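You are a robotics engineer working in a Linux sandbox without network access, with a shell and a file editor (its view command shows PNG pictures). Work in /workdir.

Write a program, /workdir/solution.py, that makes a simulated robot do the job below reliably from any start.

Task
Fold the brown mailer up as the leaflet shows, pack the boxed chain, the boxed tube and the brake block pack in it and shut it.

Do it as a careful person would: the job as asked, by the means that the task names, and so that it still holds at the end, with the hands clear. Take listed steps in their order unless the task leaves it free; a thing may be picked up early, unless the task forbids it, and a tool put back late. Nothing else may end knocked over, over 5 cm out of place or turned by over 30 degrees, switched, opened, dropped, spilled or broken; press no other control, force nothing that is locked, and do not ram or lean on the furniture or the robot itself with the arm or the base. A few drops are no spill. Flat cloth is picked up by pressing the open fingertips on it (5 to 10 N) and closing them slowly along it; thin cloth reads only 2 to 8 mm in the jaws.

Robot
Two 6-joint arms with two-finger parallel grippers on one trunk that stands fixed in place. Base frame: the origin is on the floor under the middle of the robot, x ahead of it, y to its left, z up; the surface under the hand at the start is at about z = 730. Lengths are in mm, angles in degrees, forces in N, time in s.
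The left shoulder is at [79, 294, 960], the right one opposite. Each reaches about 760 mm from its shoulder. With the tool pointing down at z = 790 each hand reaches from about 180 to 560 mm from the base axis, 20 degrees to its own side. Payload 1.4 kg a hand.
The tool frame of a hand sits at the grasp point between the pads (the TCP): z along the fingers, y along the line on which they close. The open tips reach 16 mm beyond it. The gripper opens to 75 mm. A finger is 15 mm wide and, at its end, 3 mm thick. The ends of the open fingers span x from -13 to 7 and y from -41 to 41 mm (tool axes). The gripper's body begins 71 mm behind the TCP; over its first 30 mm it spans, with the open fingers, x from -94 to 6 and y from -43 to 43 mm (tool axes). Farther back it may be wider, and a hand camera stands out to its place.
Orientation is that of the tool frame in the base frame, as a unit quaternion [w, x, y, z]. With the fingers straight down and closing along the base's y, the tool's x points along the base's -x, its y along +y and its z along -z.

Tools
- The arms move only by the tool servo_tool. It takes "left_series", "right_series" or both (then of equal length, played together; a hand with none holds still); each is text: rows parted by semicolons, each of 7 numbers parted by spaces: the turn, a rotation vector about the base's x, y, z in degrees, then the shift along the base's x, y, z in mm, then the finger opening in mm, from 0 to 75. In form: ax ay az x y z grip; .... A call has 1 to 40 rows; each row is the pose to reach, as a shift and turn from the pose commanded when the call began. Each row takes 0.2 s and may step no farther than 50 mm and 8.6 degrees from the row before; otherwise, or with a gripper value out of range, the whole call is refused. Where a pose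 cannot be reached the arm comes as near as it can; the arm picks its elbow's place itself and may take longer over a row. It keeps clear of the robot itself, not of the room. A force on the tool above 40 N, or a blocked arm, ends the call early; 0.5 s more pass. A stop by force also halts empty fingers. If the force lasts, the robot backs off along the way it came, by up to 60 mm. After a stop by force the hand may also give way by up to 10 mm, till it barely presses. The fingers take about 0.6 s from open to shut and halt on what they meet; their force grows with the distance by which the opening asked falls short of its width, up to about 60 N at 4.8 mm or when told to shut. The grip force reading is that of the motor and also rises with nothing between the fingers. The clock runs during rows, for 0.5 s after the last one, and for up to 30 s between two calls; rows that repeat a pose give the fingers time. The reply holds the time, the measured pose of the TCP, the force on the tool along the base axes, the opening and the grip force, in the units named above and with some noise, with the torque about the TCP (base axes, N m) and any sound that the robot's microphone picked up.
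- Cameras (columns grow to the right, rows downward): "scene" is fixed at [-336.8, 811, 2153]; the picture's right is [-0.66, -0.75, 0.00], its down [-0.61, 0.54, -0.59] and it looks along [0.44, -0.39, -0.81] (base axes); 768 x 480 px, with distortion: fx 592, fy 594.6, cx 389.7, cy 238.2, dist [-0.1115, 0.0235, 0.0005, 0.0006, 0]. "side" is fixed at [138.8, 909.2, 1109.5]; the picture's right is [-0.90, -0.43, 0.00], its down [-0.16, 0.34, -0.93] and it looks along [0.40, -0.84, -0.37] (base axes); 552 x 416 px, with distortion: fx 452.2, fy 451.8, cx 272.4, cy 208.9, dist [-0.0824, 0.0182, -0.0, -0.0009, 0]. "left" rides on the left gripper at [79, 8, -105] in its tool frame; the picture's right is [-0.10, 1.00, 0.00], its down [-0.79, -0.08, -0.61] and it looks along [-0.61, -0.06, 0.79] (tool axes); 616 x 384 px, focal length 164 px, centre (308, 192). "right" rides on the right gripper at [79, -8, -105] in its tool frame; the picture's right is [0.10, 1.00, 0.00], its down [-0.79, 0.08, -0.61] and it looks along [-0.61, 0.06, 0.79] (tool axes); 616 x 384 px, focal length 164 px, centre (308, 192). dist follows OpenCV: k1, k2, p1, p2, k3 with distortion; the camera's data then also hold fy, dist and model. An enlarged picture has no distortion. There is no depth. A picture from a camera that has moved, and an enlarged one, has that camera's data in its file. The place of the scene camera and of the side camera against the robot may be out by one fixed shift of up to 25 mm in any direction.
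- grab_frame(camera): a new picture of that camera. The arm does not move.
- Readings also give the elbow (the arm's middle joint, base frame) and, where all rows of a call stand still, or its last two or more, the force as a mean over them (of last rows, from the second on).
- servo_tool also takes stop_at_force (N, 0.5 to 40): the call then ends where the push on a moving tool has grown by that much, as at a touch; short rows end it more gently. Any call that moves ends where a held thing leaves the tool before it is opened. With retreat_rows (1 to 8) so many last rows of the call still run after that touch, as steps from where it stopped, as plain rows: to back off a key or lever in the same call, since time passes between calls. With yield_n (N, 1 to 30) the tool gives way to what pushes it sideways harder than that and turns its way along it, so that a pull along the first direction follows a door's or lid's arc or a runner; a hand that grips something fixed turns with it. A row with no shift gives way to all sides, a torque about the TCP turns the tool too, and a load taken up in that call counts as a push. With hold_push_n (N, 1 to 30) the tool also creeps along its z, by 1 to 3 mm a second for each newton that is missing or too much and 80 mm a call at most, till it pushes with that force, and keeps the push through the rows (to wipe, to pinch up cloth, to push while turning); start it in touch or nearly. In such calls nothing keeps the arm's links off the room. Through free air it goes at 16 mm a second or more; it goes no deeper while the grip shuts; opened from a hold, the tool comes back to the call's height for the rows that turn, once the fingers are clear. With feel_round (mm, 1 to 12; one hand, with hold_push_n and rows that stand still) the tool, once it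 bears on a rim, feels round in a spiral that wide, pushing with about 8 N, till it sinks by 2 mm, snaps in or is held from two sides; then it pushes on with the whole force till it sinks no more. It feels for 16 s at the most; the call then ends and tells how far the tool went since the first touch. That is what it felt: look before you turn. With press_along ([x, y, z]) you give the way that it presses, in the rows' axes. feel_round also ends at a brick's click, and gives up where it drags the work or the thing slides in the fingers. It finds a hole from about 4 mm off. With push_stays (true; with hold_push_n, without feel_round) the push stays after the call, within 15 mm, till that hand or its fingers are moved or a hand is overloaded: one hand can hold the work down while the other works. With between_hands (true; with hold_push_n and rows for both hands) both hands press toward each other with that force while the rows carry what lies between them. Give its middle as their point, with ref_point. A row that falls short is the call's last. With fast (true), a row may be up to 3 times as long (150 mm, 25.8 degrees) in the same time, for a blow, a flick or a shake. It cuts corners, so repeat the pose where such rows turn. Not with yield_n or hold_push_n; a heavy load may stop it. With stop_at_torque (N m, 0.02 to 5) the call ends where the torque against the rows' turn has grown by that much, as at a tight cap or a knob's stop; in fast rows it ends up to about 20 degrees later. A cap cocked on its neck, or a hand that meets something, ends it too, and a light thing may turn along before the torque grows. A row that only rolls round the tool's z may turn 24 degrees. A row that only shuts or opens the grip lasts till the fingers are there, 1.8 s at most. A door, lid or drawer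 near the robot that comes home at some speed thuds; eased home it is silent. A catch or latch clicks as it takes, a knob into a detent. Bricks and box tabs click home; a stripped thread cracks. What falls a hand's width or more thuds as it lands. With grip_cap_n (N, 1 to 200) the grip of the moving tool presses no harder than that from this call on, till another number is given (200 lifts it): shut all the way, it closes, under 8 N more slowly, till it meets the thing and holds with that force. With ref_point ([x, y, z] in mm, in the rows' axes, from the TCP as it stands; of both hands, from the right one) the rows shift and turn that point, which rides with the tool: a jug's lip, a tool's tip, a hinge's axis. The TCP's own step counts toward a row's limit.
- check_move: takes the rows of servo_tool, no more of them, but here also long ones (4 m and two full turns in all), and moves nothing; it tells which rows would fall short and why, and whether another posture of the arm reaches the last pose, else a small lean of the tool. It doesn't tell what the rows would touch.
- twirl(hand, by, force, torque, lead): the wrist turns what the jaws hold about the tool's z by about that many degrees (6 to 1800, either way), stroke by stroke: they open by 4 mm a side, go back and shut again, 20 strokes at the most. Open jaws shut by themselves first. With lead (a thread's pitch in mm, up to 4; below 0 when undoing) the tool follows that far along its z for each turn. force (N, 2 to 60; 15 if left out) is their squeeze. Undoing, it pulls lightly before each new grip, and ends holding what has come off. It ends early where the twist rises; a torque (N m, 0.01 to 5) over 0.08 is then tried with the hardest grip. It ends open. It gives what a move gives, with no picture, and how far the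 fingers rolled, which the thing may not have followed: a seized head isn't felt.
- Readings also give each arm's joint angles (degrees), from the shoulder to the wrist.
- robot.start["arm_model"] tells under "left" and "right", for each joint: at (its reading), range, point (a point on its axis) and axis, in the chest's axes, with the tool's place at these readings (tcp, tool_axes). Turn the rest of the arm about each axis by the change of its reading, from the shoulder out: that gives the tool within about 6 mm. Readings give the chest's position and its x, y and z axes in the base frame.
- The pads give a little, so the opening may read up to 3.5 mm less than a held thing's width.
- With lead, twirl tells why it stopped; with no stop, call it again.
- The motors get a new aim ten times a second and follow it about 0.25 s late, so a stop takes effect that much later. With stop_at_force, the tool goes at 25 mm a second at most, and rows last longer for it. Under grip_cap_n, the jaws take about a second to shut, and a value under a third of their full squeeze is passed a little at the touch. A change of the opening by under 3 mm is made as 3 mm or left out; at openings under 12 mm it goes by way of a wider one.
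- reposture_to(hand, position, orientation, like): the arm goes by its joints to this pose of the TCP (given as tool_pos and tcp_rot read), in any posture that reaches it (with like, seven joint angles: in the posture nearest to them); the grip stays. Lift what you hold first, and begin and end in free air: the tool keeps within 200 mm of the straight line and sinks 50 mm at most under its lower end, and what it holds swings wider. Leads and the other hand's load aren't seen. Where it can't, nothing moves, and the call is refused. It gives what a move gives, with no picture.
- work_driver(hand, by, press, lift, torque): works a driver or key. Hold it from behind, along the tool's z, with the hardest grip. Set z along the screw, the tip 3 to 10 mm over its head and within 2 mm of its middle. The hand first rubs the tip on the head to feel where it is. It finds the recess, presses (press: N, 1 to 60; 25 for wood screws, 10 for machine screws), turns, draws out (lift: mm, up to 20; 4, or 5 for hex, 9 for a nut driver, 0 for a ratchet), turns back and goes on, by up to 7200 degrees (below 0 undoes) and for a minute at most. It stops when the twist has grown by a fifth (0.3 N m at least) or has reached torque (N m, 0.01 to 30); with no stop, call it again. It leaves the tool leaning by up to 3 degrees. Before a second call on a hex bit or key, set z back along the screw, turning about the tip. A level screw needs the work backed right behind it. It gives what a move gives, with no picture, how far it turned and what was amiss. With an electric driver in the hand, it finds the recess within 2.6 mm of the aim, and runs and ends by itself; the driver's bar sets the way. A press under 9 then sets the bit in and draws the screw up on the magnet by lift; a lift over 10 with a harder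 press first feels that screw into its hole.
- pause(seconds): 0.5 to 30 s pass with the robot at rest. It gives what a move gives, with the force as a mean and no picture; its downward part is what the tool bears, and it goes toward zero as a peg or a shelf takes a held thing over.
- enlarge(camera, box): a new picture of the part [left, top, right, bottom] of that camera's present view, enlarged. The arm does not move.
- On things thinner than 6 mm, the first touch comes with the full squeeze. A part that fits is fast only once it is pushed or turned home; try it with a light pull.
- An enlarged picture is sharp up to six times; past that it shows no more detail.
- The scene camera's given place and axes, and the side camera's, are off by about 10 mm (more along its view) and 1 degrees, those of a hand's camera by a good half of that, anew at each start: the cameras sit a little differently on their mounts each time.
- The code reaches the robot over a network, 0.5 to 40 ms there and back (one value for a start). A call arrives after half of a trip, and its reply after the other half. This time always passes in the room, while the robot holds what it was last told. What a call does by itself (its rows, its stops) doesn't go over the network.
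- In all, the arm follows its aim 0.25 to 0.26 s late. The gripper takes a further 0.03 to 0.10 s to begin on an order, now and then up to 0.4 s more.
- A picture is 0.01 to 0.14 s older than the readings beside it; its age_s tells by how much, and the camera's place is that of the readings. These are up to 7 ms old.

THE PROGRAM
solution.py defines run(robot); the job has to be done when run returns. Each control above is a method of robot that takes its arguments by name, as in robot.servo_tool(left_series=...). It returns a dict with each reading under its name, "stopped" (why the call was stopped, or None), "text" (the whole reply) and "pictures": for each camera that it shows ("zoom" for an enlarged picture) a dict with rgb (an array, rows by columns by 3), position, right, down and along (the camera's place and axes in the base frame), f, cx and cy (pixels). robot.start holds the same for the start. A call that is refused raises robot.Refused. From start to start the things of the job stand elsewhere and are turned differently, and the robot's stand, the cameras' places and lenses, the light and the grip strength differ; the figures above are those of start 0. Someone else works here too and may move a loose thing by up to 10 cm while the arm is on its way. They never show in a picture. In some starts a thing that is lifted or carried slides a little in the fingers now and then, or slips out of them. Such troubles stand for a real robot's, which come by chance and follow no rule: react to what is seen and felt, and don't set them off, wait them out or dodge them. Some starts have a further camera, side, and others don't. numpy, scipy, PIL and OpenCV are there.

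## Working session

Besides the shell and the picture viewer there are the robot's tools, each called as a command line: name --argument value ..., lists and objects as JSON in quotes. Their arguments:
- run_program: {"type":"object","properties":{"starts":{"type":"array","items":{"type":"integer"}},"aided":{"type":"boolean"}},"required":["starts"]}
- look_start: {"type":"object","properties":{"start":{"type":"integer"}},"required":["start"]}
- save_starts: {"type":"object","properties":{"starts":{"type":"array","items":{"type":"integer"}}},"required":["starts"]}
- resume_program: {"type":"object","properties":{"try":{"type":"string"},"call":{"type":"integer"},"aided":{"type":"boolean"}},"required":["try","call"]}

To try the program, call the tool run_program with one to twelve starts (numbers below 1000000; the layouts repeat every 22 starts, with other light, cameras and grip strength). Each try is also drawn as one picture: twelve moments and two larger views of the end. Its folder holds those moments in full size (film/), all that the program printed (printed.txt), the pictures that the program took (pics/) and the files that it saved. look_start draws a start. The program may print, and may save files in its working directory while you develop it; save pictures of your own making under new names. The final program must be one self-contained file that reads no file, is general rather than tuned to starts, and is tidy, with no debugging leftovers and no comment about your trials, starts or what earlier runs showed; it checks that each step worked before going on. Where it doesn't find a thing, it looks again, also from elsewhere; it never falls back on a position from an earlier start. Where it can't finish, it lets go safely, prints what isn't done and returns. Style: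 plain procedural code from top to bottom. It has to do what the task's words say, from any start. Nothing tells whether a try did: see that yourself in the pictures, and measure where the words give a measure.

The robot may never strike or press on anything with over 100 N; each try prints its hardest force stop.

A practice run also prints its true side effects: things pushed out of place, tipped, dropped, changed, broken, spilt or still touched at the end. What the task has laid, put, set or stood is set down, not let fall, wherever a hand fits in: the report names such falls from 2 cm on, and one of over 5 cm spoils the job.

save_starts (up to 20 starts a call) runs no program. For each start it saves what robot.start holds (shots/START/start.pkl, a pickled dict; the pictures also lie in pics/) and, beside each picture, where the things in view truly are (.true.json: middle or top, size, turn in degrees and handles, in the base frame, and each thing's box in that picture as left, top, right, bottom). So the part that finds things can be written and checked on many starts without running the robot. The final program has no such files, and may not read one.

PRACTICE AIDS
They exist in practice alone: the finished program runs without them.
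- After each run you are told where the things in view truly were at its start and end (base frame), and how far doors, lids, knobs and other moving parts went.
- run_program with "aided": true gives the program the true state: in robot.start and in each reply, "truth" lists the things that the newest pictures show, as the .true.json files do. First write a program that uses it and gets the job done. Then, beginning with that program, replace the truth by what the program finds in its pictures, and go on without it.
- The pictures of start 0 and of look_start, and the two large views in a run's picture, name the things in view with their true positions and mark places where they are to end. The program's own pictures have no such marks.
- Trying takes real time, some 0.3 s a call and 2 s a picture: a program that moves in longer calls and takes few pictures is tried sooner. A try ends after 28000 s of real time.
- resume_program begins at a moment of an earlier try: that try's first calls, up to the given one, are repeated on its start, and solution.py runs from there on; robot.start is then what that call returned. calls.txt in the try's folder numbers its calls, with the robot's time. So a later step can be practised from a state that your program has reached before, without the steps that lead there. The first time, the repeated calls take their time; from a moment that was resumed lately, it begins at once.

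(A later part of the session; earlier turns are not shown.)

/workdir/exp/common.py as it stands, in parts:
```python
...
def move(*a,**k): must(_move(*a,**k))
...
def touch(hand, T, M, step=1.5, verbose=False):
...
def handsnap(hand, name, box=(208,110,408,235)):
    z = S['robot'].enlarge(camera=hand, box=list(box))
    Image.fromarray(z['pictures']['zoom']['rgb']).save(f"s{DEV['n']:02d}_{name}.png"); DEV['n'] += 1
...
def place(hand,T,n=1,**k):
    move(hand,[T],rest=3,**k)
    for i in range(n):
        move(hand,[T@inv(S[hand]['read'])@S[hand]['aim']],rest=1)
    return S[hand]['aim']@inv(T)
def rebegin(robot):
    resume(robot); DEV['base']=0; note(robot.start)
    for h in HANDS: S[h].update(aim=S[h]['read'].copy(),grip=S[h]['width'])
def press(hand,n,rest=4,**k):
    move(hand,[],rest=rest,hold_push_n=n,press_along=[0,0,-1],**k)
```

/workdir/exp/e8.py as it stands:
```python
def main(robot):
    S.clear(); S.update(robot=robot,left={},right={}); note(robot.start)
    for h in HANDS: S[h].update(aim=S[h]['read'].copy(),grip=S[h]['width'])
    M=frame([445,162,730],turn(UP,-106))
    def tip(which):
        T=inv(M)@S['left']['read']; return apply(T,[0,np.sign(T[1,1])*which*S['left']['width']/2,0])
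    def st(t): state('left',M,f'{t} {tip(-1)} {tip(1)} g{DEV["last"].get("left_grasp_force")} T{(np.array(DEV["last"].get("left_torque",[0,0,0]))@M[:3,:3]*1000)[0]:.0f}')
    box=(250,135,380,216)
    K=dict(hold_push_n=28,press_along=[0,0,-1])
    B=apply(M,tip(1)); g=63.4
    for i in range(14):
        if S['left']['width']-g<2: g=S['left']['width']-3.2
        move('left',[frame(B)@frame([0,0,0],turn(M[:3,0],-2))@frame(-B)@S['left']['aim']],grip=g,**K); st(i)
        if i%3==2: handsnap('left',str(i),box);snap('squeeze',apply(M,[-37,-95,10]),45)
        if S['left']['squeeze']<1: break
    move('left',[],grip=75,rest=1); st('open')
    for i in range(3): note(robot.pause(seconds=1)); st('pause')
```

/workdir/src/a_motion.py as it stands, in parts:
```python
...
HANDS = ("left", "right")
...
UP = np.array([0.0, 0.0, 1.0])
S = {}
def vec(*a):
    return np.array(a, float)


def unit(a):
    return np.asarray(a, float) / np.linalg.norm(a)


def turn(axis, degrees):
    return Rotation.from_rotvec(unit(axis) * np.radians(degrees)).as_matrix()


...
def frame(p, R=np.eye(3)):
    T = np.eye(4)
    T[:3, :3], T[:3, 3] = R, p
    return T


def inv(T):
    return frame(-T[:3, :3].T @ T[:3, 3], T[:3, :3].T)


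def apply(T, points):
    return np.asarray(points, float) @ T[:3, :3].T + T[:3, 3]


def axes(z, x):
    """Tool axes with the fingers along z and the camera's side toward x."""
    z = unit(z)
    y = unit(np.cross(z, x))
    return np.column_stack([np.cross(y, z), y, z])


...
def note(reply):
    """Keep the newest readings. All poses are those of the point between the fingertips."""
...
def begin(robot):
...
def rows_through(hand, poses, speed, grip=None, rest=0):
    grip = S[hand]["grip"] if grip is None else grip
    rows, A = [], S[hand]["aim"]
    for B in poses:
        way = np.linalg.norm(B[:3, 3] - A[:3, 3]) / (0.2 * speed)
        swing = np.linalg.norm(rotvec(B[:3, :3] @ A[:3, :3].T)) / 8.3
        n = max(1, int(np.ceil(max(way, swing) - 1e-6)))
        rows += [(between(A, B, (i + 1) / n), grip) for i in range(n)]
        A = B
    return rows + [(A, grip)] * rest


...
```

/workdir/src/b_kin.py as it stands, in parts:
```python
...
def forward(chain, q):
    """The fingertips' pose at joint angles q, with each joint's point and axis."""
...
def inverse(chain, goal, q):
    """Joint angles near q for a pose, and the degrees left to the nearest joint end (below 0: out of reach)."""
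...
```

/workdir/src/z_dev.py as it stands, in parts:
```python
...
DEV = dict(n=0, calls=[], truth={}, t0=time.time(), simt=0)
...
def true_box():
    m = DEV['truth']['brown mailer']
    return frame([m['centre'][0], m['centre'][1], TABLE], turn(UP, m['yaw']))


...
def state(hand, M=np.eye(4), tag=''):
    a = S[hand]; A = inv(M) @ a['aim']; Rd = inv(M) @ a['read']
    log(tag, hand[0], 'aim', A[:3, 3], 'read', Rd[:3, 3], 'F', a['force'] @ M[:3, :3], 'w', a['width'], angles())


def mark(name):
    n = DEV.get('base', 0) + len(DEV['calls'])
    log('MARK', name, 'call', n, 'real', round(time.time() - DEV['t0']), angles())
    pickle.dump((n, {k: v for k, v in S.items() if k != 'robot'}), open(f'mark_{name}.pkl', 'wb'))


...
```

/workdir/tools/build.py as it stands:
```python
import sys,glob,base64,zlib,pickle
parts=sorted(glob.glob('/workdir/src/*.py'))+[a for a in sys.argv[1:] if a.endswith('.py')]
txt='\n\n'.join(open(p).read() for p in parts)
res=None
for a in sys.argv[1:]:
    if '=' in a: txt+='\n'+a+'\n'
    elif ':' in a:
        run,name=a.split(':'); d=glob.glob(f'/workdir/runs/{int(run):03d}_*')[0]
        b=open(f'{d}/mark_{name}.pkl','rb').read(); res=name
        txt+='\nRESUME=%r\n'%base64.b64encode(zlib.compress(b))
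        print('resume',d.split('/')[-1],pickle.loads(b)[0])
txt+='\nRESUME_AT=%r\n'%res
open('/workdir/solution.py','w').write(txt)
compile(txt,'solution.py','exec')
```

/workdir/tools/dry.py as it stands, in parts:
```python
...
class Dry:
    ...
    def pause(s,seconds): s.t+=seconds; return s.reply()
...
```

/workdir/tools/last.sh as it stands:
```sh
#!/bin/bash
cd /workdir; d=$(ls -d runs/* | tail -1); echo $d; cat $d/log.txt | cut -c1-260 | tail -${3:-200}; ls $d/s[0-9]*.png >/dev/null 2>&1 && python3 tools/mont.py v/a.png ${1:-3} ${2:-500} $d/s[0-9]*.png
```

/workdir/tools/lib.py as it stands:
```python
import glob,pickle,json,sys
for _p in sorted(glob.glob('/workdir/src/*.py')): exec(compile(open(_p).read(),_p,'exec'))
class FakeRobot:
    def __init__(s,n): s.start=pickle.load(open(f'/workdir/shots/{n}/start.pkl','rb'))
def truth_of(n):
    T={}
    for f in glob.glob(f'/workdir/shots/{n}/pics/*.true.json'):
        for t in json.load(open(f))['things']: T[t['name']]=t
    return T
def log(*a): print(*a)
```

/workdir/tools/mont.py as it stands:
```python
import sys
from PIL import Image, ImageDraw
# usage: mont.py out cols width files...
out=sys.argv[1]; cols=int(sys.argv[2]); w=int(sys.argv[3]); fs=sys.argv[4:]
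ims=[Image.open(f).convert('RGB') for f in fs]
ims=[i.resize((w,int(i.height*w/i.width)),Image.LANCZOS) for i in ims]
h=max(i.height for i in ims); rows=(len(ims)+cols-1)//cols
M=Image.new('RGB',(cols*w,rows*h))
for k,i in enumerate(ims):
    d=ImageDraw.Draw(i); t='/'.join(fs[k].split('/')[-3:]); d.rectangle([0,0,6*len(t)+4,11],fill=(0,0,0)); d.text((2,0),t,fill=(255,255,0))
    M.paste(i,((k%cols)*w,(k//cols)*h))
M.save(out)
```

```bash
cd /workdir; tools/last.sh 2 700
```

```text
runs/029_start16
[1 26s] NOTE right hand out of reach, approached as far as the arm can row 10 (row 10: joint 6 at its end (1 is at the shoulder); short by 6.0 mm and 2.0 degrees)
[1 26s]   File "solution.py", line 313, in main
    move('right',[Q([170,-130,80],30,24),Q([u,-130,20],38,24)],grip=24)
  File "solution.py", line 267, in move
    def move(*a,**k): must(_move(*a,**k))
  File "solution.py", line 251, in must
    if why: raise RuntimeError(why)
RuntimeError: row 10 (row 10: joint 6 at its end (1 is at the shoulder); short by 6.0 mm and 2.0 degrees)
[1 26s] real time 19.26196026802063
```

```bash
cd /workdir; cat > tools/model.py <<'EOF'
# offline geometry: hand/arm/box clouds, clearances, drawing. exec after lib.py
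from scipy.spatial import cKDTree
from PIL import Image
sn=lambda a:np.sin(np.radians(a)); cs=lambda a:np.cos(np.radians(a))
FH=[0,25,45,58,68,87]; FX=[-7,-28,-47,-66,-92,-94]; FT=[3,8,15,21,25,25]
def hand_boxes(w,hand):
    B=[]
    for s in (1,-1):
        for i in range(len(FH)-2):
            B.append([[x,s*(w/2+t*k),-h] for h,xl,t in zip(FH[i:i+2],FX[i:i+2],FT[i:i+2]) for x in (xl,6) for k in (0,1)])
    box=lambda x,y,z:[[a,b,c] for c in z for a in x for b in y]
    yy=max(43,w/2+25)
    B.append(box((-94,6),(-yy,yy),(-68,-87))); B.append(box((-94,6),(-43,43),(-87,-117)))
    B.append(box((-70,-16),(-27,27),(-117,-215)))
    c=8 if hand=='left' else -8
    B.append(box((63,95),(c-14,c+14),(-105,-137)))
    B.append([[x,c*k+y,z+dz] for x,z,k in ((-15,-165,0),(70,-125,1)) for dz in (-5,5) for y in (-5,5)])
    return np.array(B,float)
def fill(b,step=6):
    b=b.reshape(2,2,2,3); n=[int(np.ceil(np.linalg.norm(np.take(b,1,a)-np.take(b,0,a),axis=-1).max()/step))+1 for a in range(3)]
    g=np.stack(np.meshgrid(*[np.linspace(0,1,k) for k in n],indexing='ij'),-1).reshape(-1,3); g=g[((g==0)|(g==1)).any(1)]
    W=np.stack([1-g,g],-1); return np.einsum('ni,nj,nk,ijkc->nc',W[:,0],W[:,1],W[:,2],b)
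_HC={}
def hand_cloud(w,hand):
    k=(round(w),hand)
    if k not in _HC: _HC[k]=np.vstack([fill(b,5 if i<8 else 9) for i,b in enumerate(hand_boxes(w,hand))])
    return _HC[k]
def arm_caps(hand,q):
    T,P,A=forward(S[hand]['chain'],q)
    return [(P[1],P[2],38),(P[2],P[2],50),(P[2]+.25*(P[3]-P[2]),P[3],36),(P[3],P[4]+15*A[4],34)]
def cap_balls(C): return np.array([[*(a+(b-a)*t),r] for a,b,r in C for t in np.linspace(0,1,2+int(np.linalg.norm(b-a)/15))])
def mirror(p): return [(-u,v) for u,v in p][::-1]
def panels():
    P={'base':(None,None,None,[(-98.3,-59),(98.3,-59),(98.3,59),(-98.3,59)])}
    P['FW']=('base',(0,-59),(0,-1),[(-95,-120),(95,-120),(95,-59),(-95,-59)])
    P['BW']=('base',(0,59),(0,1),[(-95,59),(95,59),(95,120),(-95,120)])
    P['LID']=('BW',(0,120),(0,1),[(-87,120),(87,120),(87,234.3),(-87,234.3)])
    P['TF']=('LID',(0,234.3),(0,1),[(-85,234.3),(85,234.3),(85,278),(75,288.5),(-75,288.5),(-85,278)])
    for n,s in (('L',-1),('R',1)):
        m=lambda p:[(s*u,v) for u,v in p]
        for e,k in (('F',-1),('B',1)): P[n+e+'E']=(e+'W',(95*s,0),(s,0),m([(u,k*v) for u,v in [(95,62),(148,62),(151,65),(151,102),(134,118),(95,118)]]))
        P[n+'OW']=('base',(98.3*s,0),(s,0),m([(98.3,-59),(159.3,-59),(159.3,59),(98.3,59)]))
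        P[n+'WT']=(n+'OW',(159.3*s,0),(s,0),m([(159.3,-56),(166,-56),(166,56),(159.3,56)]))
        P[n+'IW']=(n+'WT',(166*s,0),(s,0),m([(166,-54),(224,-54),(224,54),(166,54)]))
        P[n+'LW']=('LID',(87*s,0),(s,0),m([(87,123),(110,134),(128,158),(139,190),(139,215),(130,228),(87,231)]))
    return P
PAN=panels()
def box_polys(M,ang):
    F={};out={}
    for n,(par,p,d,poly) in PAN.items():
        if par is None: F[n]=M@frame([0,0,1.5])
        else:
            p=vec(*p,0); F[n]=F[par]@frame(p,turn(np.cross([*d,0],UP),ang.get(n,0)))@frame(-p)
        out[n]=(F[n],np.array(poly,float))
    return out
def poly_dist(F,poly,X):
    L=apply(inv(F),X); a=poly; e=np.roll(poly,-1,0)-a; r=L[:,None,:2]-a
    t=np.clip((r*e).sum(-1)/(e*e).sum(-1),0,1); d=np.linalg.norm(r-t[...,None]*e,axis=-1).min(1)
    c=e[:,0]*r[...,1]-e[:,1]*r[...,0]; d[(c>=0).all(1)|(c<=0).all(1)]=0
    return np.hypot(d,L[:,2])-1.5
def solve(hand,T):
    b=vec(60,300 if hand=='left' else -300); w=apply(T,[-43,0,-183]); j1=-np.degrees(np.arctan2(w[1]-b[1],w[0]-b[0]))
    best=None
    for j6 in (0,-90,90):
        q,m=inverse(S[hand]['chain'],T,[j1,35,110,30,90,j6])
        if m>-50:
            q[5]=(q[5]+180)%360-180; r=S[hand]['chain']['range']; m=min((q-r[:,0]).min(),(r[:,1]-q).min(),168-q[2],q[2]-35)
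        if best is None or m>best[1]: best=(q,m)
        if m>0: break
    return best
def check(poses,M=None,ang={},near=6):
    """poses: hand -> (T,width)"""
    txt=[];C={};Bl={}
    for h,(T,w) in poses.items():
        q,m=solve(h,T); C[h]=apply(T,hand_cloud(w,h)); Bl[h]=cap_balls(arm_caps(h,q))
        s=f"{h[0]} m{m:.0f} q{q.round().astype(int).tolist()} low{C[h][:,2].min()-730:.0f}"
        X=np.vstack([np.c_[C[h],np.zeros(len(C[h]))],Bl[h][-8:]]); d=(np.hypot(np.maximum(X[:,0]-140,0),np.maximum(abs(X[:,2]-885)-12,0))-X[:,3]).min()
        if d<25: s+=f' PLATE{d:.0f}'
        if M is not None:
            s+=''.join(f' {n}:{d:.0f}' for n,(F,p) in box_polys(M,ang).items() if (d:=poly_dist(F,p,C[h]).min())<near)
        txt.append(s)
    if len(C)==2:
        tl,tr=cKDTree(C['left']),cKDTree(C['right']); l,r=Bl['left'],Bl['right']
        d=min(tl.query(C['right'])[0].min(),(tl.query(r[:,:3])[0]-r[:,3]).min(),(tr.query(l[:,:3])[0]-l[:,3]).min(),(np.linalg.norm(l[:,None,:3]-r[:,:3],axis=-1)-l[:,3:]-r[:,3]).min())
        txt.append(f'GAP{d:.0f}')
    return ' | '.join(txt)
def draw(poses,M=None,ang={},eye=(-0.5,1,0.6),at=None,scale=1.0,size=(480,400),cam=None,img=None):
    at=M[:3,3]+[0,0,80] if at is None else np.array(at); f=-unit(eye); r=unit(np.cross(f,UP if abs(f[2])<.99 else [1,0,0])); d=np.cross(f,r)
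    def pr(X):
        X=np.asarray(X,float)
        if cam is not None:
            D=X-cam['position']; z=D@cam['along']; return np.stack([cam['cx']+cam['f']*(D@cam['right'])/z,cam['cy']+cam['f']*(D@cam['down'])/z],-1),z
        return np.stack([(X-at)@r*scale+size[0]/2,(X-at)@d*scale+size[1]/2],-1),(X-at)@f
    im=np.full((size[1],size[0],3),255,np.uint8) if img is None else img.copy(); Z=np.full(im.shape[:2],1e9); faces=[]
    if M is not None:
        for n,(F,p) in box_polys(M,ang).items(): faces.append((apply(F,np.c_[p,np.zeros(len(p))]),(215,165,105)))
    for h,(T,w) in poses.items():
        for b in hand_boxes(w,h):
            b=apply(T,b)
            for k in ((0,1,3,2),(4,5,7,6),(0,1,5,4),(2,3,7,6),(0,2,6,4),(1,3,7,5)): faces.append((b[list(k)],(120,150,220) if h=='left' else (130,200,130)))
    yy,xx=np.mgrid[:im.shape[0],:im.shape[1]]
    for X,c in faces:
        p,z=pr(X); ip=[np.round(p*16).astype(np.int32)]
        if img is not None: cv2.polylines(im,ip,True,(255,255,0) if c[0]>200 else (0,255,255),1,cv2.LINE_AA,4); continue
        m=np.zeros(im.shape[:2],np.uint8); cv2.fillPoly(m,ip,1,shift=4); cv2.polylines(m,ip,True,2,1,shift=4); k=m>0
        co=np.linalg.lstsq(np.c_[p,np.ones(len(p))],z,rcond=None)[0]; zz=np.clip(co[0]*xx[k]+co[1]*yy[k]+co[2],z.min(),z.max())-(m[k]==2)*.7
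        n=np.cross(X[1]-X[0],X[2]-X[0]); sh=.6+.4*abs(n@unit([.3,.5,.8]))/(np.linalg.norm(n)+1e-9)
        ok=zz<Z[k]; Y,Xx=yy[k][ok],xx[k][ok]; Z[Y,Xx]=zz[ok]; im[Y,Xx]=np.where((m[k][ok]==2)[:,None],40,np.array(c)*sh)
    for h,(T,w) in poses.items():
        for b in cap_balls(arm_caps(h,solve(h,T)[0]))[::2]:
            p,z=pr(b[:3]); cv2.circle(im,tuple(np.round(p).astype(int).tolist()),int(b[3]*(scale if cam is None else cam['f']/z)),(150,150,150),1,cv2.LINE_AA)
    return im
def save(ims,cols=3,path='/workdir/v/a.png'):
    ims=list(ims)+[np.zeros_like(ims[0])]*(-len(ims)%cols)
    Image.fromarray(np.vstack([np.hstack(ims[i:i+cols]) for i in range(0,len(ims),cols)])).save(path)
EOF
cat > tools/t5.py <<'EOF'
exec(open('tools/lib.py').read()); exec(open('tools/model.py').read())
begin(FakeRobot(16)); ims=[]
for run,f,i in (('025','s02_90',2),('019','s00_a',0)):
    C=pickle.load(open(f'runs/{run}_start16/calls.pkl','rb')); k=[j for j,c in enumerate(C) if c[0]=='enlarge'][i]
    note(C[k-1][2]); cam={a:np.array(b) for a,b in C[k][2]['pictures']['zoom'].items()}
    m=[t for t in C[k-1][2]['truth'] if t['name']=='brown mailer'][0]; M=frame([*m['centre'][:2],730],turn(UP,m['yaw']))
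    im=cv2.resize(np.array(Image.open(f'runs/{run}_start16/{f}.png')),None,fx=1.6,fy=1.6); im=(255*(im/255)**.6).astype(np.uint8)
    for a in ('f','cx','cy'): cam[a]=cam[a]*1.6
    P={h:(S[h]['read'],S[h]['width']) for h in HANDS}
    ims.append(draw(P,M,cam=cam,img=im)); print(check(P,M))
save(ims,2)
EOF
python3 tools/t5.py
```

```text
l m6 q[21, 18, 162, -34, 93, -86] low19 | r m56 q[40, 52, 91, 9, 85, 60] low-0 base:-1 | GAP75
l m40 q[13, 57, 75, 47, 92, -3] low-2 base:-1 | r m49 q[34, 40, 84, 38, 76, 51] low97 | GAP131
```

View /workdir/v/a.png

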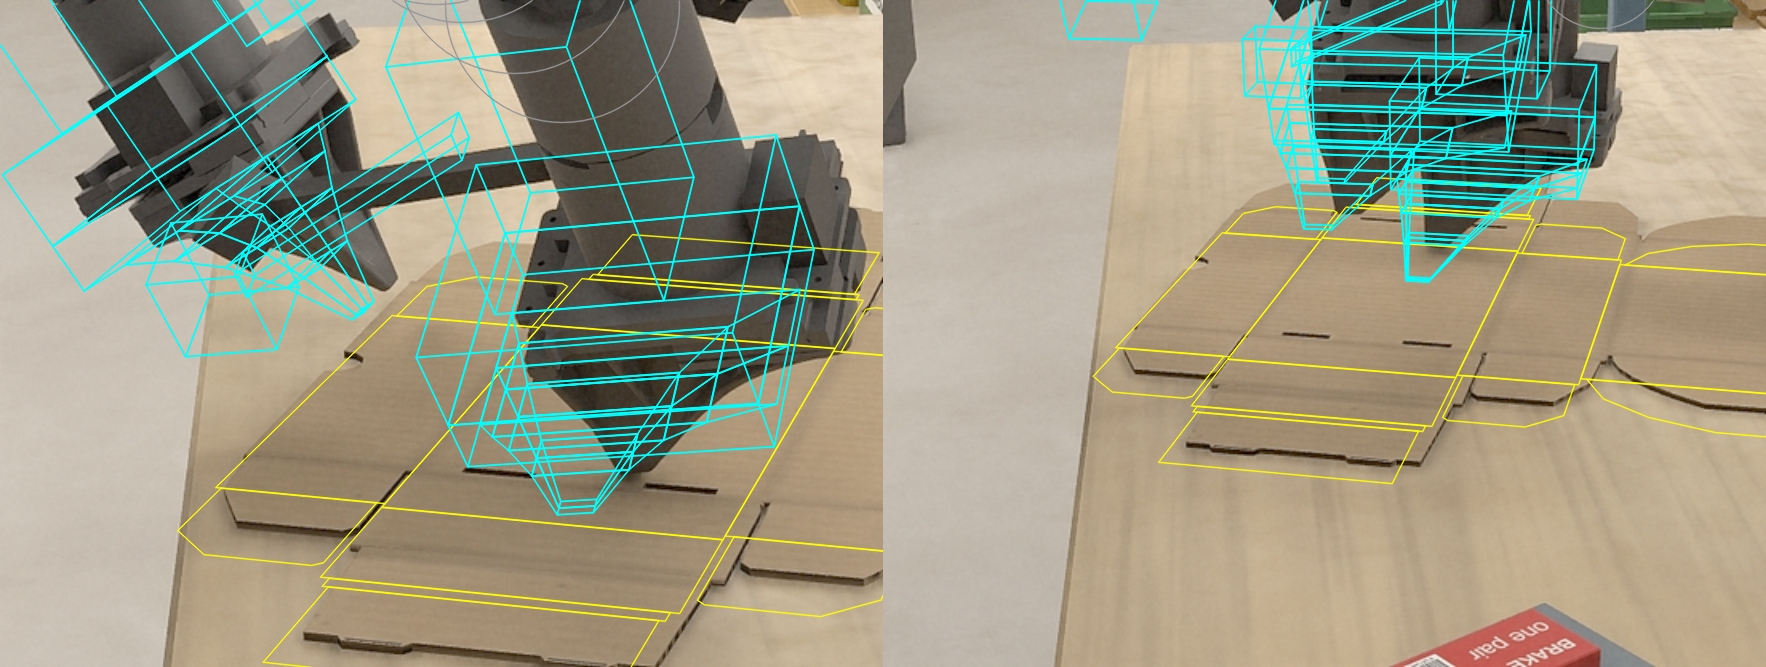

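```bash
cd /workdir; cat > tools/t6.py <<'EOF'
exec(open('tools/lib.py').read()); exec(open('tools/model.py').read())
begin(FakeRobot(16)); M=frame([443,164,730],turn(UP,-106))
L=M@frame([-38,-93,3],axes((0,-sn(3),-cs(3)),(-1,0,0)))
def Q(p,a,w,s,x):
    R=axes((s,np.tan(np.radians(a)),-1),x); k=-np.sign(R[1,1])
    return M@frame(p,R)@frame([0,-k*w/2,0])
for x in ((-1,0,0),(1,0,0),(-1,-.4,0),(-1,-1,0)):
  for s in (-0.4,-0.7):
    print(x,s,check({'left':(L,66),'right':(Q([88,-114,1],38,24,s,x),24)},M,{'FW':9}))
EOF
python3 tools/t6.py
```

```text
(-1, 0, 0) -0.4 l m34 q[22, 33, 120, 30, 90, -84] low1 base:-1 FW:-1 | r m-42 q[68, 45, 118, -8, 124, 160] low-3 PLATE14 FW:1 RFE:2 | GAP30
(-1, 0, 0) -0.7 l m34 q[22, 33, 120, 30, 90, -84] low1 base:-1 FW:-1 | r m-33 q[66, 46, 128, -33, 117, 151] low-7 PLATE7 FW:1 RFE:2 | GAP42
(1, 0, 0) -0.4 l m34 q[22, 33, 120, 30, 90, -84] low1 base:-1 FW:-1 | r m53 q[71, 53, 92, 12, 125, -16] low-2 PLATE20 FW:1 RFE:2 | GAP0
(1, 0, 0) -0.7 l m34 q[22, 33, 120, 30, 90, -84] low1 base:-1 FW:-1 | r m57 q[71, 48, 108, -12, 121, -24] low-3 PLATE15 FW:1 RFE:2 | GAP1
(-1, -0.4, 0) -0.4 l m34 q[22, 33, 120, 30, 90, -84] low1 base:-1 FW:-1 | r m-24 q[67, 44, 116, -6, 123, 142] low-1 PLATE21 FW:1 RFE:-1 | GAP31
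(-1, -0.4, 0) -0.7 l m34 q[22, 33, 120, 30, 90, -84] low1 base:-1 FW:-1 | r m-15 q[64, 45, 127, -31, 117, 133] low-2 PLATE17 FW:1 RFE:-1 | GAP40
(-1, -1, 0) -0.4 l m34 q[22, 33, 120, 30, 90, -84] low1 base:-1 FW:-1 | r m-5 q[66, 43, 114, -4, 123, 123] low-2 FW:-0 RFE:-1 | GAP18
(-1, -1, 0) -0.7 l m34 q[22, 33, 120, 30, 90, -84] low1 base:-1 FW:-1 | r m2 q[64, 43, 125, -28, 116, 116] low-1 FW:0 RFE:-1 | GAP33
```

```bash
cd /workdir; python3 - <<'EOF'
s=open('exp/e8.py').read()
s=s[:s.index("    K=dict(hold")]+'''    K=dict(hold_push_n=29,press_along=[0,0,-1])
    B=apply(M,tip(1)); g=S['left']['width']-4.6
    move('left',[],grip=g,rest=1,grip_cap_n=200); st('squeeze')
    for i in range(14):
        if S['left']['width']-g<3.5: g=S['left']['width']-4.5
        move('left',[frame(B)@frame([0,0,0],turn(M[:3,0],-2.5))@frame(-B)@S['left']['aim']],grip=g,**K); st(f'{i} {g:.1f}')
        if S['left']['squeeze']<1: break
    move('left',[],grip=75,rest=1); st('open')
    for i in range(2): note(robot.pause(seconds=2)); st('pause')
'''
open('exp/e8.py','w').write(s)
EOF
python3 tools/build.py exp/common.py exp/e8.py
```

```text
(no output)
```

resume_program --try "021_start16" --call 6 --aided true

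```text
start 16: the program ran to its end; ended at 27 s after 13 calls; force stops 0; side effects: spares mailer is still touched; picture: runs/030_start16/film.png
truly, at the start (base frame, mm): brown mailer middle [445.0, 162.0, 731.0], turned -106.0 degrees; boxed chain middle [477.0, -334.0, 749.0], turned -146.0 degrees; brown mailer inside top [449.0, 161.0, 733.0], turned -106.0 degrees; boxed tube middle [521.0, -403.0, 755.0], turned -149.0 degrees; brake block pack middle [436.0, -270.0, 748.0], turned -147.0 degrees; bicycle spares board middle [478.0, -335.0, 734.0], turned -147.0 degrees; brown mailer right front ear middle [327.0, 70.0, 731.0], turned to -0.0 degrees (shut 90.0, open 0.0); brown mailer front wall middle [360.0, 187.0, 731.0], turned to 0.0 degrees (shut 90.0, open 0.0); brown mailer right inner wall middle [391.0, -26.0, 731.0], turned to 0.0 degrees (shut 90.0, open 0.0); brown mailer right outer wall middle [410.0, 38.0, 731.0], turned to -0.0 degrees (shut 90.0, open 0.0); brown mailer right wall top middle [400.0, 6.0, 731.0], turned to 0.0 degrees (shut 90.0, open 0.0); brown mailer right back ear middle [497.0, 21.0, 731.0], turned to 0.0 degrees (shut 90.0, open 0.0); brown mailer left front ear middle [394.0, 303.0, 731.0], turned to -0.0 degrees (shut 90.0, open 0.0); brown mailer back wall middle [532.0, 137.0, 731.0], turned to -0.0 degrees (shut 90.0, open 0.0); brown mailer left outer wall middle [481.0, 286.0, 731.0], turned to -0.0 degrees (shut 90.0, open 0.0); brown mailer right lid wing middle [587.0, 8.0, 731.0], turned to 0.0 degrees (shut 90.0, open 0.0)
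truly, at the end (base frame, mm): brown mailer middle [447.0, 162.0, 731.0], turned -106.0 degrees; boxed chain middle [477.0, -334.0, 749.0], turned -146.0 degrees; brown mailer inside top [450.0, 161.0, 733.0], turned -106.0 degrees; boxed tube middle [521.0, -403.0, 755.0], turned -149.0 degrees; brake block pack middle [436.0, -270.0, 748.0], turned -147.0 degrees; brown mailer front wall middle [361.0, 187.0, 734.0], turned to 5.4 degrees (shut 90.0, open 0.0); brown mailer left front ear middle [396.0, 303.0, 734.0], turned to 0.0 degrees (shut 90.0, open 0.0); brown mailer left outer wall middle [483.0, 286.0, 732.0], turned to 0.3 degrees (shut 90.0, open 0.0); brown mailer left wall top middle [492.0, 319.0, 732.0], turned to 0.0 degrees (shut 90.0, open 0.0); brown mailer right front ear middle [328.0, 71.0, 734.0], turned to 0.0 degrees (shut 90.0, open 0.0); brown mailer back wall middle [533.0, 137.0, 732.0], turned to 0.0 degrees (shut 90.0, open 0.0); brown mailer left inner wall middle [501.0, 351.0, 732.0], turned to 0.0 degrees (shut 90.0, open 0.0); brown mailer right outer wall middle [411.0, 38.0, 732.0], turned to 0.1 degrees (shut 90.0, open 0.0); brown mailer left back ear middle [565.0, 254.0, 732.0], turned to 0.0 degrees (shut 90.0, open 0.0); brown mailer right wall top middle [401.0, 6.0, 732.0], turned to 0.0 degrees (shut 90.0, open 0.0); brown mailer right back ear middle [497.0, 21.0, 732.0], turned to 0.0 degrees (shut 90.0, open 0.0)
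truly, parts that move: brown mailer right front ear turns from 90 (shut) to 0 (open) degrees: -0 at the start, -0 to -0 on the way, 0 at the end; brown mailer front wall turns from 90 (shut) to 0 (open) degrees: 0 at the start, 0 to 23.9 on the way, 5.4 at the end; brown mailer right inner wall turns from 90 (shut) to 0 (open) degrees: 0 at the start, 0 to 0 on the way, 0 at the end; brown mailer right outer wall turns from 90 (shut) to 0 (open) degrees: -0 at the start, -0 to 0.1 on the way, 0.1 at the end; brown mailer right wall top turns from 90 (shut) to 0 (open) degrees: 0 at the start, 0 to 0 on the way, 0 at the end; brown mailer right back ear turns from 90 (shut) to 0 (open) degrees: 0 at the start, 0 to 0 on the way, 0 at the end; brown mailer left front ear turns from 90 (shut) to 0 (open) degrees: -0 at the start, -0 to -0 on the way, 0 at the end; brown mailer back wall turns from 90 (shut) to 0 (open) degrees: -0 at the start, -0 to -0 on the way, 0 at the end
```

```bash
cd /workdir; tools/last.sh 2 700
```

```text
runs/030_start16
[1 15s] squeeze [ -35.7 -125.4   -6.3] [-36.9 -54.5  -1.6] g13.4 T235 l aim [-36.1 -90.1  -4.2] read [-36.3 -89.9  -4. ] F [ 6.6 -7.6 30.5] w 71.1 M445,162,731,-106,t0 
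[2 15s] 0 66.6 [ -35.9 -124.    -2.7] [-37.1 -53.8  -0.7] g22.3 T971 l aim [-36.1 -90.2  -2.6] read [-36.5 -88.9  -1.7] F [ 7.7 -8.9 29.5] w 70.3 M445,162,731,-106,t0 FW=3
[3 16s] 1 66.6 [ -35.9 -123.6    0.5] [-37.2 -53.5  -0.3] g21.5 T1010 l aim [-36.1 -90.2  -1. ] read [-36.6 -88.5   0.1] F [ 7.4 -7.4 28.4] w 70.1 M445,162,731,-106,t0 FW=6
[4 17s] 2 66.6 [ -35.7 -123.6    3.7] [-37.1 -53.6  -0.4] g20.3 T1014 l aim [-36.1 -90.1   0.6] read [-36.4 -88.6   1.6] F [ 7.8 -6.2 28.1] w 70.1 M445,162,731,-106,t0 FW=9
[5 17s] 3 66.6 [ -36.3 -123.3    6.6] [-37.6 -53.8  -0.8] g19.8 T1014 l aim [-36.1 -90.    2.2] read [-36.9 -88.6   2.9] F [ 8.8 -4.8 27.6] w 69.9 M445,162,731,-106,t0 FW=12
[6 18s] 4 65.4 [ -35.9 -122.6    9.4] [-37.2 -53.7  -1. ] g17.6 T1018 l aim [-36.1 -89.7   3.8] read [-36.5 -88.1   4.2] F [ 7.1 -5.2 26.2] w 69.7 M445,162,731,-106,t0 FW=15
[7 19s] 5 65.4 [ -36.1 -122.3   11.7] [-37.4 -54.2  -1.5] g17.1 T1025 l aim [-36.1 -89.5   5.4] read [-36.8 -88.2   5.1] F [ 7.9 -2.9 27.5] w 69.4 M445,162,731,-106,t0 FW=18
[8 20s] 6 65.4 [ -36.2 -121.9   14.3] [-37.5 -54.6  -1.6] g16.3 T975 l aim [-36.1 -89.1   7. ] read [-36.9 -88.3   6.3] F [ 7.  -2.  25.4] w 69.2 M445,162,731,-106,t0 FW=21
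[9 20s] 7 65.4 [ -36.2 -121.5   16.8] [-37.6 -55.7  -2.3] g11.2 T962 l aim [-36.1 -88.7   8.5] read [-36.9 -88.6   7.2] F [ 5.9 -0.4 27.2] w 68.5 M445,162,731,-106,t0 FW=24
[10 21s] 8 64.0 [ -36.7 -119.1   18. ] [-37.9 -58.8  -2.7] g0.0 T680 l aim [-36.1 -88.2  10.1] read [-37.3 -88.9   7.7] F [ 6.6  0.3 24.5] w 63.8 M447,162,731,-106,t0 FW=5
[11 22s] open [ -36.8 -128.3   22.8] [-38.4 -58.7  -2.6] g0.1 T841 l aim [-36.1 -88.2  10.1] read [-37.6 -93.5  10.1] F [ 5.8 -0.6 26.7] w 74.1 M447,162,731,-106,t0 FW=5
[12 25s] pause [ -36.9 -128.3   22.8] [-38.4 -58.7  -2.6] g0.0 T822 l aim [-36.1 -88.2  10.1] read [-37.7 -93.5  10.1] F [ 5.6 -0.5 26.4] w 74.1 M447,162,731,-106,t0 FW=5
[13 27s] pause [ -36.9 -128.3   22.8] [-38.4 -58.7  -2.6] g0.0 T820 l aim [-36.1 -88.2  10.1] read [-37.7 -93.5  10.1] F [ 5.2  0.6 26. ] w 74.1 M447,162,731,-106,t0 FW=5
[13 27s] real time 35.36538338661194
```

```bash
cd /workdir; cat > exp/e9.py <<'EOF'
def main(robot):
    rebegin(robot)
    M=true_box()
    def P(p, z=(0,0,-1), x=(0,-1,0)): return M @ frame(p, axes(z, x))
    def H(p,a,which,w):
        R=axes((0,-sn(a),-cs(a)),(-1,0,0)); s=np.sign(R[1,1])*which
        return M@frame(p,R)@frame([0,-s*w/2,0])
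    def st(t,h='left'): state(h,M,f'{t}')
    move('left',[frame(40*UP)@S['left']['aim']],speed=60); st('away')
    u=-50; w=20
    move('left',[H([u,-132,30],-36,-1,w)],grip=w)
    R=P([75,10,14],(-0.55,0.25,-1),(0,-1,0))
    move('right',[frame(60*UP)@R,R],grip=0,rest=2); press('right',28,8); st('hold','right')
    M=true_box()
    place('left',H([u,-132,8],-36,-1,w))
    z0=6+touch('left',H([u,-132,6],-36,-1,w),M,step=1.5,verbose=True)
    move('left',[H([u,-130,z0],-36,-1,w),H([u,-114,z0-1],-40,-1,w)],speed=20); st('under')
    handsnap('left','under')
    def arc(th,r,off): return H([u,-59-r*cs(th)-off*sn(th), z0+1.5+r*sn(th)-off*cs(th)],np.interp(th,[40,80],[-40,-15]),-1,w)
    for th in (10,20,30,40,50):
        move('left',[arc(th,50,4)],speed=40); st(th)
    assert DEV['truth']['front wall']['now']>20
    move('left',[arc(th,50,4) for th in (40,30,20,10)],speed=40); st('rel')
    mark('rel')
EOF
python3 tools/build.py exp/common.py exp/e9.py 25:front
```

```text
resume 025_start16 18
```

resume_program --try "030_start16" --call 19 --aided true

```text
start 16: the program ran to its end; ended at 31 s after 2 calls; force stops 1, the hardest at 50 N; side effects: none; picture: runs/031_start16/film.png
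truly, at the start (base frame, mm): brown mailer middle [445.0, 162.0, 731.0], turned -106.0 degrees; boxed chain middle [477.0, -334.0, 749.0], turned -146.0 degrees; brown mailer inside top [449.0, 161.0, 733.0], turned -106.0 degrees; boxed tube middle [521.0, -403.0, 755.0], turned -149.0 degrees; brake block pack middle [436.0, -270.0, 748.0], turned -147.0 degrees; bicycle spares board middle [478.0, -335.0, 734.0], turned -147.0 degrees; brown mailer right front ear middle [327.0, 70.0, 731.0], turned to -0.0 degrees (shut 90.0, open 0.0); brown mailer front wall middle [360.0, 187.0, 731.0], turned to 0.0 degrees (shut 90.0, open 0.0); brown mailer right inner wall middle [391.0, -26.0, 731.0], turned to 0.0 degrees (shut 90.0, open 0.0); brown mailer right outer wall middle [410.0, 38.0, 731.0], turned to -0.0 degrees (shut 90.0, open 0.0); brown mailer right wall top middle [400.0, 6.0, 731.0], turned to 0.0 degrees (shut 90.0, open 0.0); brown mailer right back ear middle [497.0, 21.0, 731.0], turned to 0.0 degrees (shut 90.0, open 0.0); brown mailer left front ear middle [394.0, 303.0, 731.0], turned to -0.0 degrees (shut 90.0, open 0.0); brown mailer back wall middle [532.0, 137.0, 731.0], turned to -0.0 degrees (shut 90.0, open 0.0); brown mailer left outer wall middle [481.0, 286.0, 731.0], turned to -0.0 degrees (shut 90.0, open 0.0); brown mailer right lid wing middle [587.0, 8.0, 731.0], turned to 0.0 degrees (shut 90.0, open 0.0)
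truly, at the end (base frame, mm): brown mailer middle [447.0, 162.0, 732.0], turned -106.0 degrees; boxed chain middle [477.0, -334.0, 749.0], turned -146.0 degrees; brown mailer inside top [451.0, 161.0, 733.0], turned -106.0 degrees; boxed tube middle [521.0, -403.0, 755.0], turned -149.0 degrees; brake block pack middle [436.0, -270.0, 748.0], turned -147.0 degrees; brown mailer front wall middle [362.0, 187.0, 734.0], turned to 5.4 degrees (shut 90.0, open 0.0); brown mailer left front ear middle [397.0, 303.0, 734.0], turned to 0.0 degrees (shut 90.0, open 0.0); brown mailer left outer wall middle [484.0, 286.0, 732.0], turned to 0.3 degrees (shut 90.0, open 0.0); brown mailer right front ear middle [329.0, 71.0, 734.0], turned to 0.0 degrees (shut 90.0, open 0.0); brown mailer left wall top middle [493.0, 319.0, 732.0], turned to 0.0 degrees (shut 90.0, open 0.0); brown mailer left inner wall middle [502.0, 350.0, 732.0], turned to 0.0 degrees (shut 90.0, open 0.0); brown mailer right outer wall middle [411.0, 38.0, 732.0], turned to 0.1 degrees (shut 90.0, open 0.0); brown mailer back wall middle [533.0, 137.0, 732.0], turned to -0.0 degrees (shut 90.0, open 0.0); brown mailer left back ear middle [566.0, 254.0, 732.0], turned to 0.0 degrees (shut 90.0, open 0.0); brown mailer right wall top middle [402.0, 6.0, 732.0], turned to 0.0 degrees (shut 90.0, open 0.0); bicycle spares board middle [478.0, -335.0, 734.0], turned -147.0 degrees
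truly, parts that move: brown mailer right front ear turns from 90 (shut) to 0 (open) degrees: -0 at the start, -0 to -0 on the way, 0 at the end; brown mailer front wall turns from 90 (shut) to 0 (open) degrees: 0 at the start, 0 to 23.9 on the way, 5.4 at the end; brown mailer right inner wall turns from 90 (shut) to 0 (open) degrees: 0 at the start, 0 to 0 on the way, 0 at the end; brown mailer right outer wall turns from 90 (shut) to 0 (open) degrees: -0 at the start, -0 to 0.1 on the way, 0.1 at the end; brown mailer right wall top turns from 90 (shut) to 0 (open) degrees: 0 at the start, 0 to 0 on the way, 0 at the end; brown mailer right back ear turns from 90 (shut) to 0 (open) degrees: 0 at the start, 0 to 0 on the way, 0 at the end; brown mailer left front ear turns from 90 (shut) to 0 (open) degrees: -0 at the start, -0 to -0 on the way, 0 at the end; brown mailer back wall turns from 90 (shut) to 0 (open) degrees: -0 at the start, -0 to -0 on the way, -0 at the end
```

```bash
cd /workdir; tools/last.sh 2 700
```

```text
runs/031_start16
[1 29s] away l aim [-36.9 -95.5  50.1] read [-36.3 -83.4  30.3] F [ 0.5  1.1 -4.3] w 74.8 M447,162,732,-106,t0 FW=5
[2 31s] STOPPED stopped in row 7 (left hand): the force on the tool passed its limit at 50 N (the readings are from after the stop); the commanded pose is now the measured one
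[2 31s]   File "solution.py", line 314, in main
    move('left',[H([u,-132,30],-36,-1,w)],grip=w)
  File "solution.py", line 267, in move
    def move(*a,**k): must(_move(*a,**k))
  File "solution.py", line 251, in must
    if why: raise RuntimeError(why)
RuntimeError: stopped in row 7 (left hand): the force on the tool passed its limit at 50 N (the readings are from after the stop); the commanded pose is now the measured one
[2 31s] real time 30.416210889816284
```

```bash
cd /workdir; cat >> exp/common.py <<'EOF'
def lift_off(hand,dz=40,**k):
    move(hand,[frame((dz+20)*UP)@S[hand]['aim']],speed=80,rest=3,**k)
    S[hand]['aim']=frame(1.5*UP)@S[hand]['read']
EOF
sed -i 's|\.T)) / 8.3|.T)) / np.clip(speed / 15, 2.0, 8.3)|' src/a_motion.py
sed -i "s/move('left',\[frame(40\*UP)@S\['left'\]\['aim'\]\],speed=60)/lift_off('left')/" exp/e9.py
python3 tools/build.py exp/common.py exp/e9.py 25:front
```

```text
resume 025_start16 18
```

resume_program --try "030_start16" --call 19 --aided true

```text
start 16: the program ran to its end; ended at 43 s after 9 calls; force stops 1, the hardest at 50 N; side effects: spares mailer is still touched; picture: runs/032_start16/film.png
truly, at the start (base frame, mm): brown mailer middle [445.0, 162.0, 731.0], turned -106.0 degrees; boxed chain middle [477.0, -334.0, 749.0], turned -146.0 degrees; brown mailer inside top [449.0, 161.0, 733.0], turned -106.0 degrees; boxed tube middle [521.0, -403.0, 755.0], turned -149.0 degrees; brake block pack middle [436.0, -270.0, 748.0], turned -147.0 degrees; bicycle spares board middle [478.0, -335.0, 734.0], turned -147.0 degrees; brown mailer right front ear middle [327.0, 70.0, 731.0], turned to -0.0 degrees (shut 90.0, open 0.0); brown mailer front wall middle [360.0, 187.0, 731.0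], turned to 0.0 degrees (shut 90.0, open 0.0); brown mailer right inner wall middle [391.0, -26.0, 731.0], turned to 0.0 degrees (shut 90.0, open 0.0); brown mailer right outer wall middle [410.0, 38.0, 731.0], turned to -0.0 degrees (shut 90.0, open 0.0); brown mailer right wall top middle [400.0, 6.0, 731.0], turned to 0.0 degrees (shut 90.0, open 0.0); brown mailer right back ear middle [497.0, 21.0, 731.0], turned to 0.0 degrees (shut 90.0, open 0.0); brown mailer left front ear middle [394.0, 303.0, 731.0], turned to -0.0 degrees (shut 90.0, open 0.0); brown mailer back wall middle [532.0, 137.0, 731.0], turned to -0.0 degrees (shut 90.0, open 0.0); brown mailer left outer wall middle [481.0, 286.0, 731.0], turned to -0.0 degrees (shut 90.0, open 0.0); brown mailer right lid wing middle [587.0, 8.0, 731.0], turned to 0.0 degrees (shut 90.0, open 0.0)
truly, at the end (base frame, mm): brown mailer middle [460.0, 185.0, 731.0], turned -106.0 degrees; boxed chain middle [477.0, -334.0, 749.0], turned -146.0 degrees; brown mailer inside top [464.0, 184.0, 733.0], turned -106.0 degrees; boxed tube middle [521.0, -403.0, 755.0], turned -149.0 degrees; brake block pack middle [436.0, -270.0, 748.0], turned -147.0 degrees; brown mailer right outer wall middle [425.0, 61.0, 732.0], turned to 0.0 degrees (shut 90.0, open 0.0); brown mailer front wall middle [374.0, 209.0, 734.0], turned to 5.4 degrees (shut 90.0, open 0.0); brown mailer right wall top middle [415.0, 28.0, 732.0], turned to 0.0 degrees (shut 90.0, open 0.0); brown mailer right back ear middle [512.0, 44.0, 732.0], turned to 0.0 degrees (shut 90.0, open 0.0); brown mailer left front ear middle [409.0, 325.0, 734.0], turned to 0.0 degrees (shut 90.0, open 0.0); brown mailer right front ear middle [342.0, 93.0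, 734.0], turned to 0.0 degrees (shut 90.0, open 0.0); brown mailer right inner wall middle [406.0, -4.0, 732.0], turned to 0.0 degrees (shut 90.0, open 0.0); brown mailer back wall middle [546.0, 160.0, 731.0], turned to -0.0 degrees (shut 90.0, open 0.0); brown mailer left outer wall middle [495.0, 309.0, 731.0], turned to -0.0 degrees (shut 90.0, open 0.0); brown mailer right lid wing middle [602.0, 30.0, 732.0], turned to 0.0 degrees (shut 90.0, open 0.0); brown mailer left wall top middle [505.0, 341.0, 732.0], turned to 0.0 degrees (shut 90.0, open 0.0)
truly, parts that move: brown mailer right front ear turns from 90 (shut) to 0 (open) degrees: -0 at the start, -0 to -0 on the way, 0 at the end; brown mailer front wall turns from 90 (shut) to 0 (open) degrees: 0 at the start, 0 to 5.4 on the way, 5.4 at the end; brown mailer right inner wall turns from 90 (shut) to 0 (open) degrees: 0 at the start, 0 to 0 on the way, 0 at the end; brown mailer right outer wall turns from 90 (shut) to 0 (open) degrees: -0 at the start, -0 to 0.1 on the way, 0 at the end; brown mailer right wall top turns from 90 (shut) to 0 (open) degrees: 0 at the start, 0 to 0 on the way, 0 at the end; brown mailer right back ear turns from 90 (shut) to 0 (open) degrees: 0 at the start, 0 to 0 on the way, 0 at the end; brown mailer left front ear turns from 90 (shut) to 0 (open) degrees: -0 at the start, -0 to -0 on the way, 0 at the end; brown mailer back wall turns from 90 (shut) to 0 (open) degrees: -0 at the start, -0 to -0 on the way, -0 at the end
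```

```bash
cd /workdir; tools/last.sh 2 700
```

```text
runs/032_start16
[1 29s] away l aim [-36.6 -83.9  52.7] read [-36.6 -83.9  51.2] F [ 0.5  1.  -4.3] w 74.8 M447,162,732,-106,t0 FW=5
[4 37s] hold r aim [75. 10. 14.] read [54.1 11.9  6.9] F [11.5 -3.1 25.1] w 0.0 M459,183,731,-106,t0 FW=5
[7 41s] touching l aim [ -50.  -123.9   11.9] read [ -49.7 -124.8   13.1] F [0.1 0.  4.3] w 19.9 M459,183,731,-106,t0 FW=5
[8 42s] touching l aim [ -50.  -123.9   10.4] read [ -50.2 -125.5   11.6] F [ 3.  -7.2 16.5] w 19.7 M459,183,731,-106,t0 FW=5
[8 42s] touch l aim [ -50.  -123.9   10.4] read [ -50.2 -125.5   11.6] F [ 3.  -7.2 16.5] w 19.7 M459,183,731,-106,t0 FW=5
[9 43s] STOPPED stopped in row 5 (left hand): the force on the tool passed its limit at 50 N (the readings are from after the stop); the commanded pose is now the measured one
[9 43s]   File "solution.py", line 323, in main
    move('left',[H([u,-130,z0],-36,-1,w),H([u,-114,z0-1],-40,-1,w)],speed=20); st('under')
  File "solution.py", line 267, in move
    def move(*a,**k): must(_move(*a,**k))
  File "solution.py", line 251, in must
    if why: raise RuntimeError(why)
RuntimeError: stopped in row 5 (left hand): the force on the tool passed its limit at 50 N (the readings are from after the stop); the commanded pose is now the measured one
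[9 43s] real time 21.00835108757019
```

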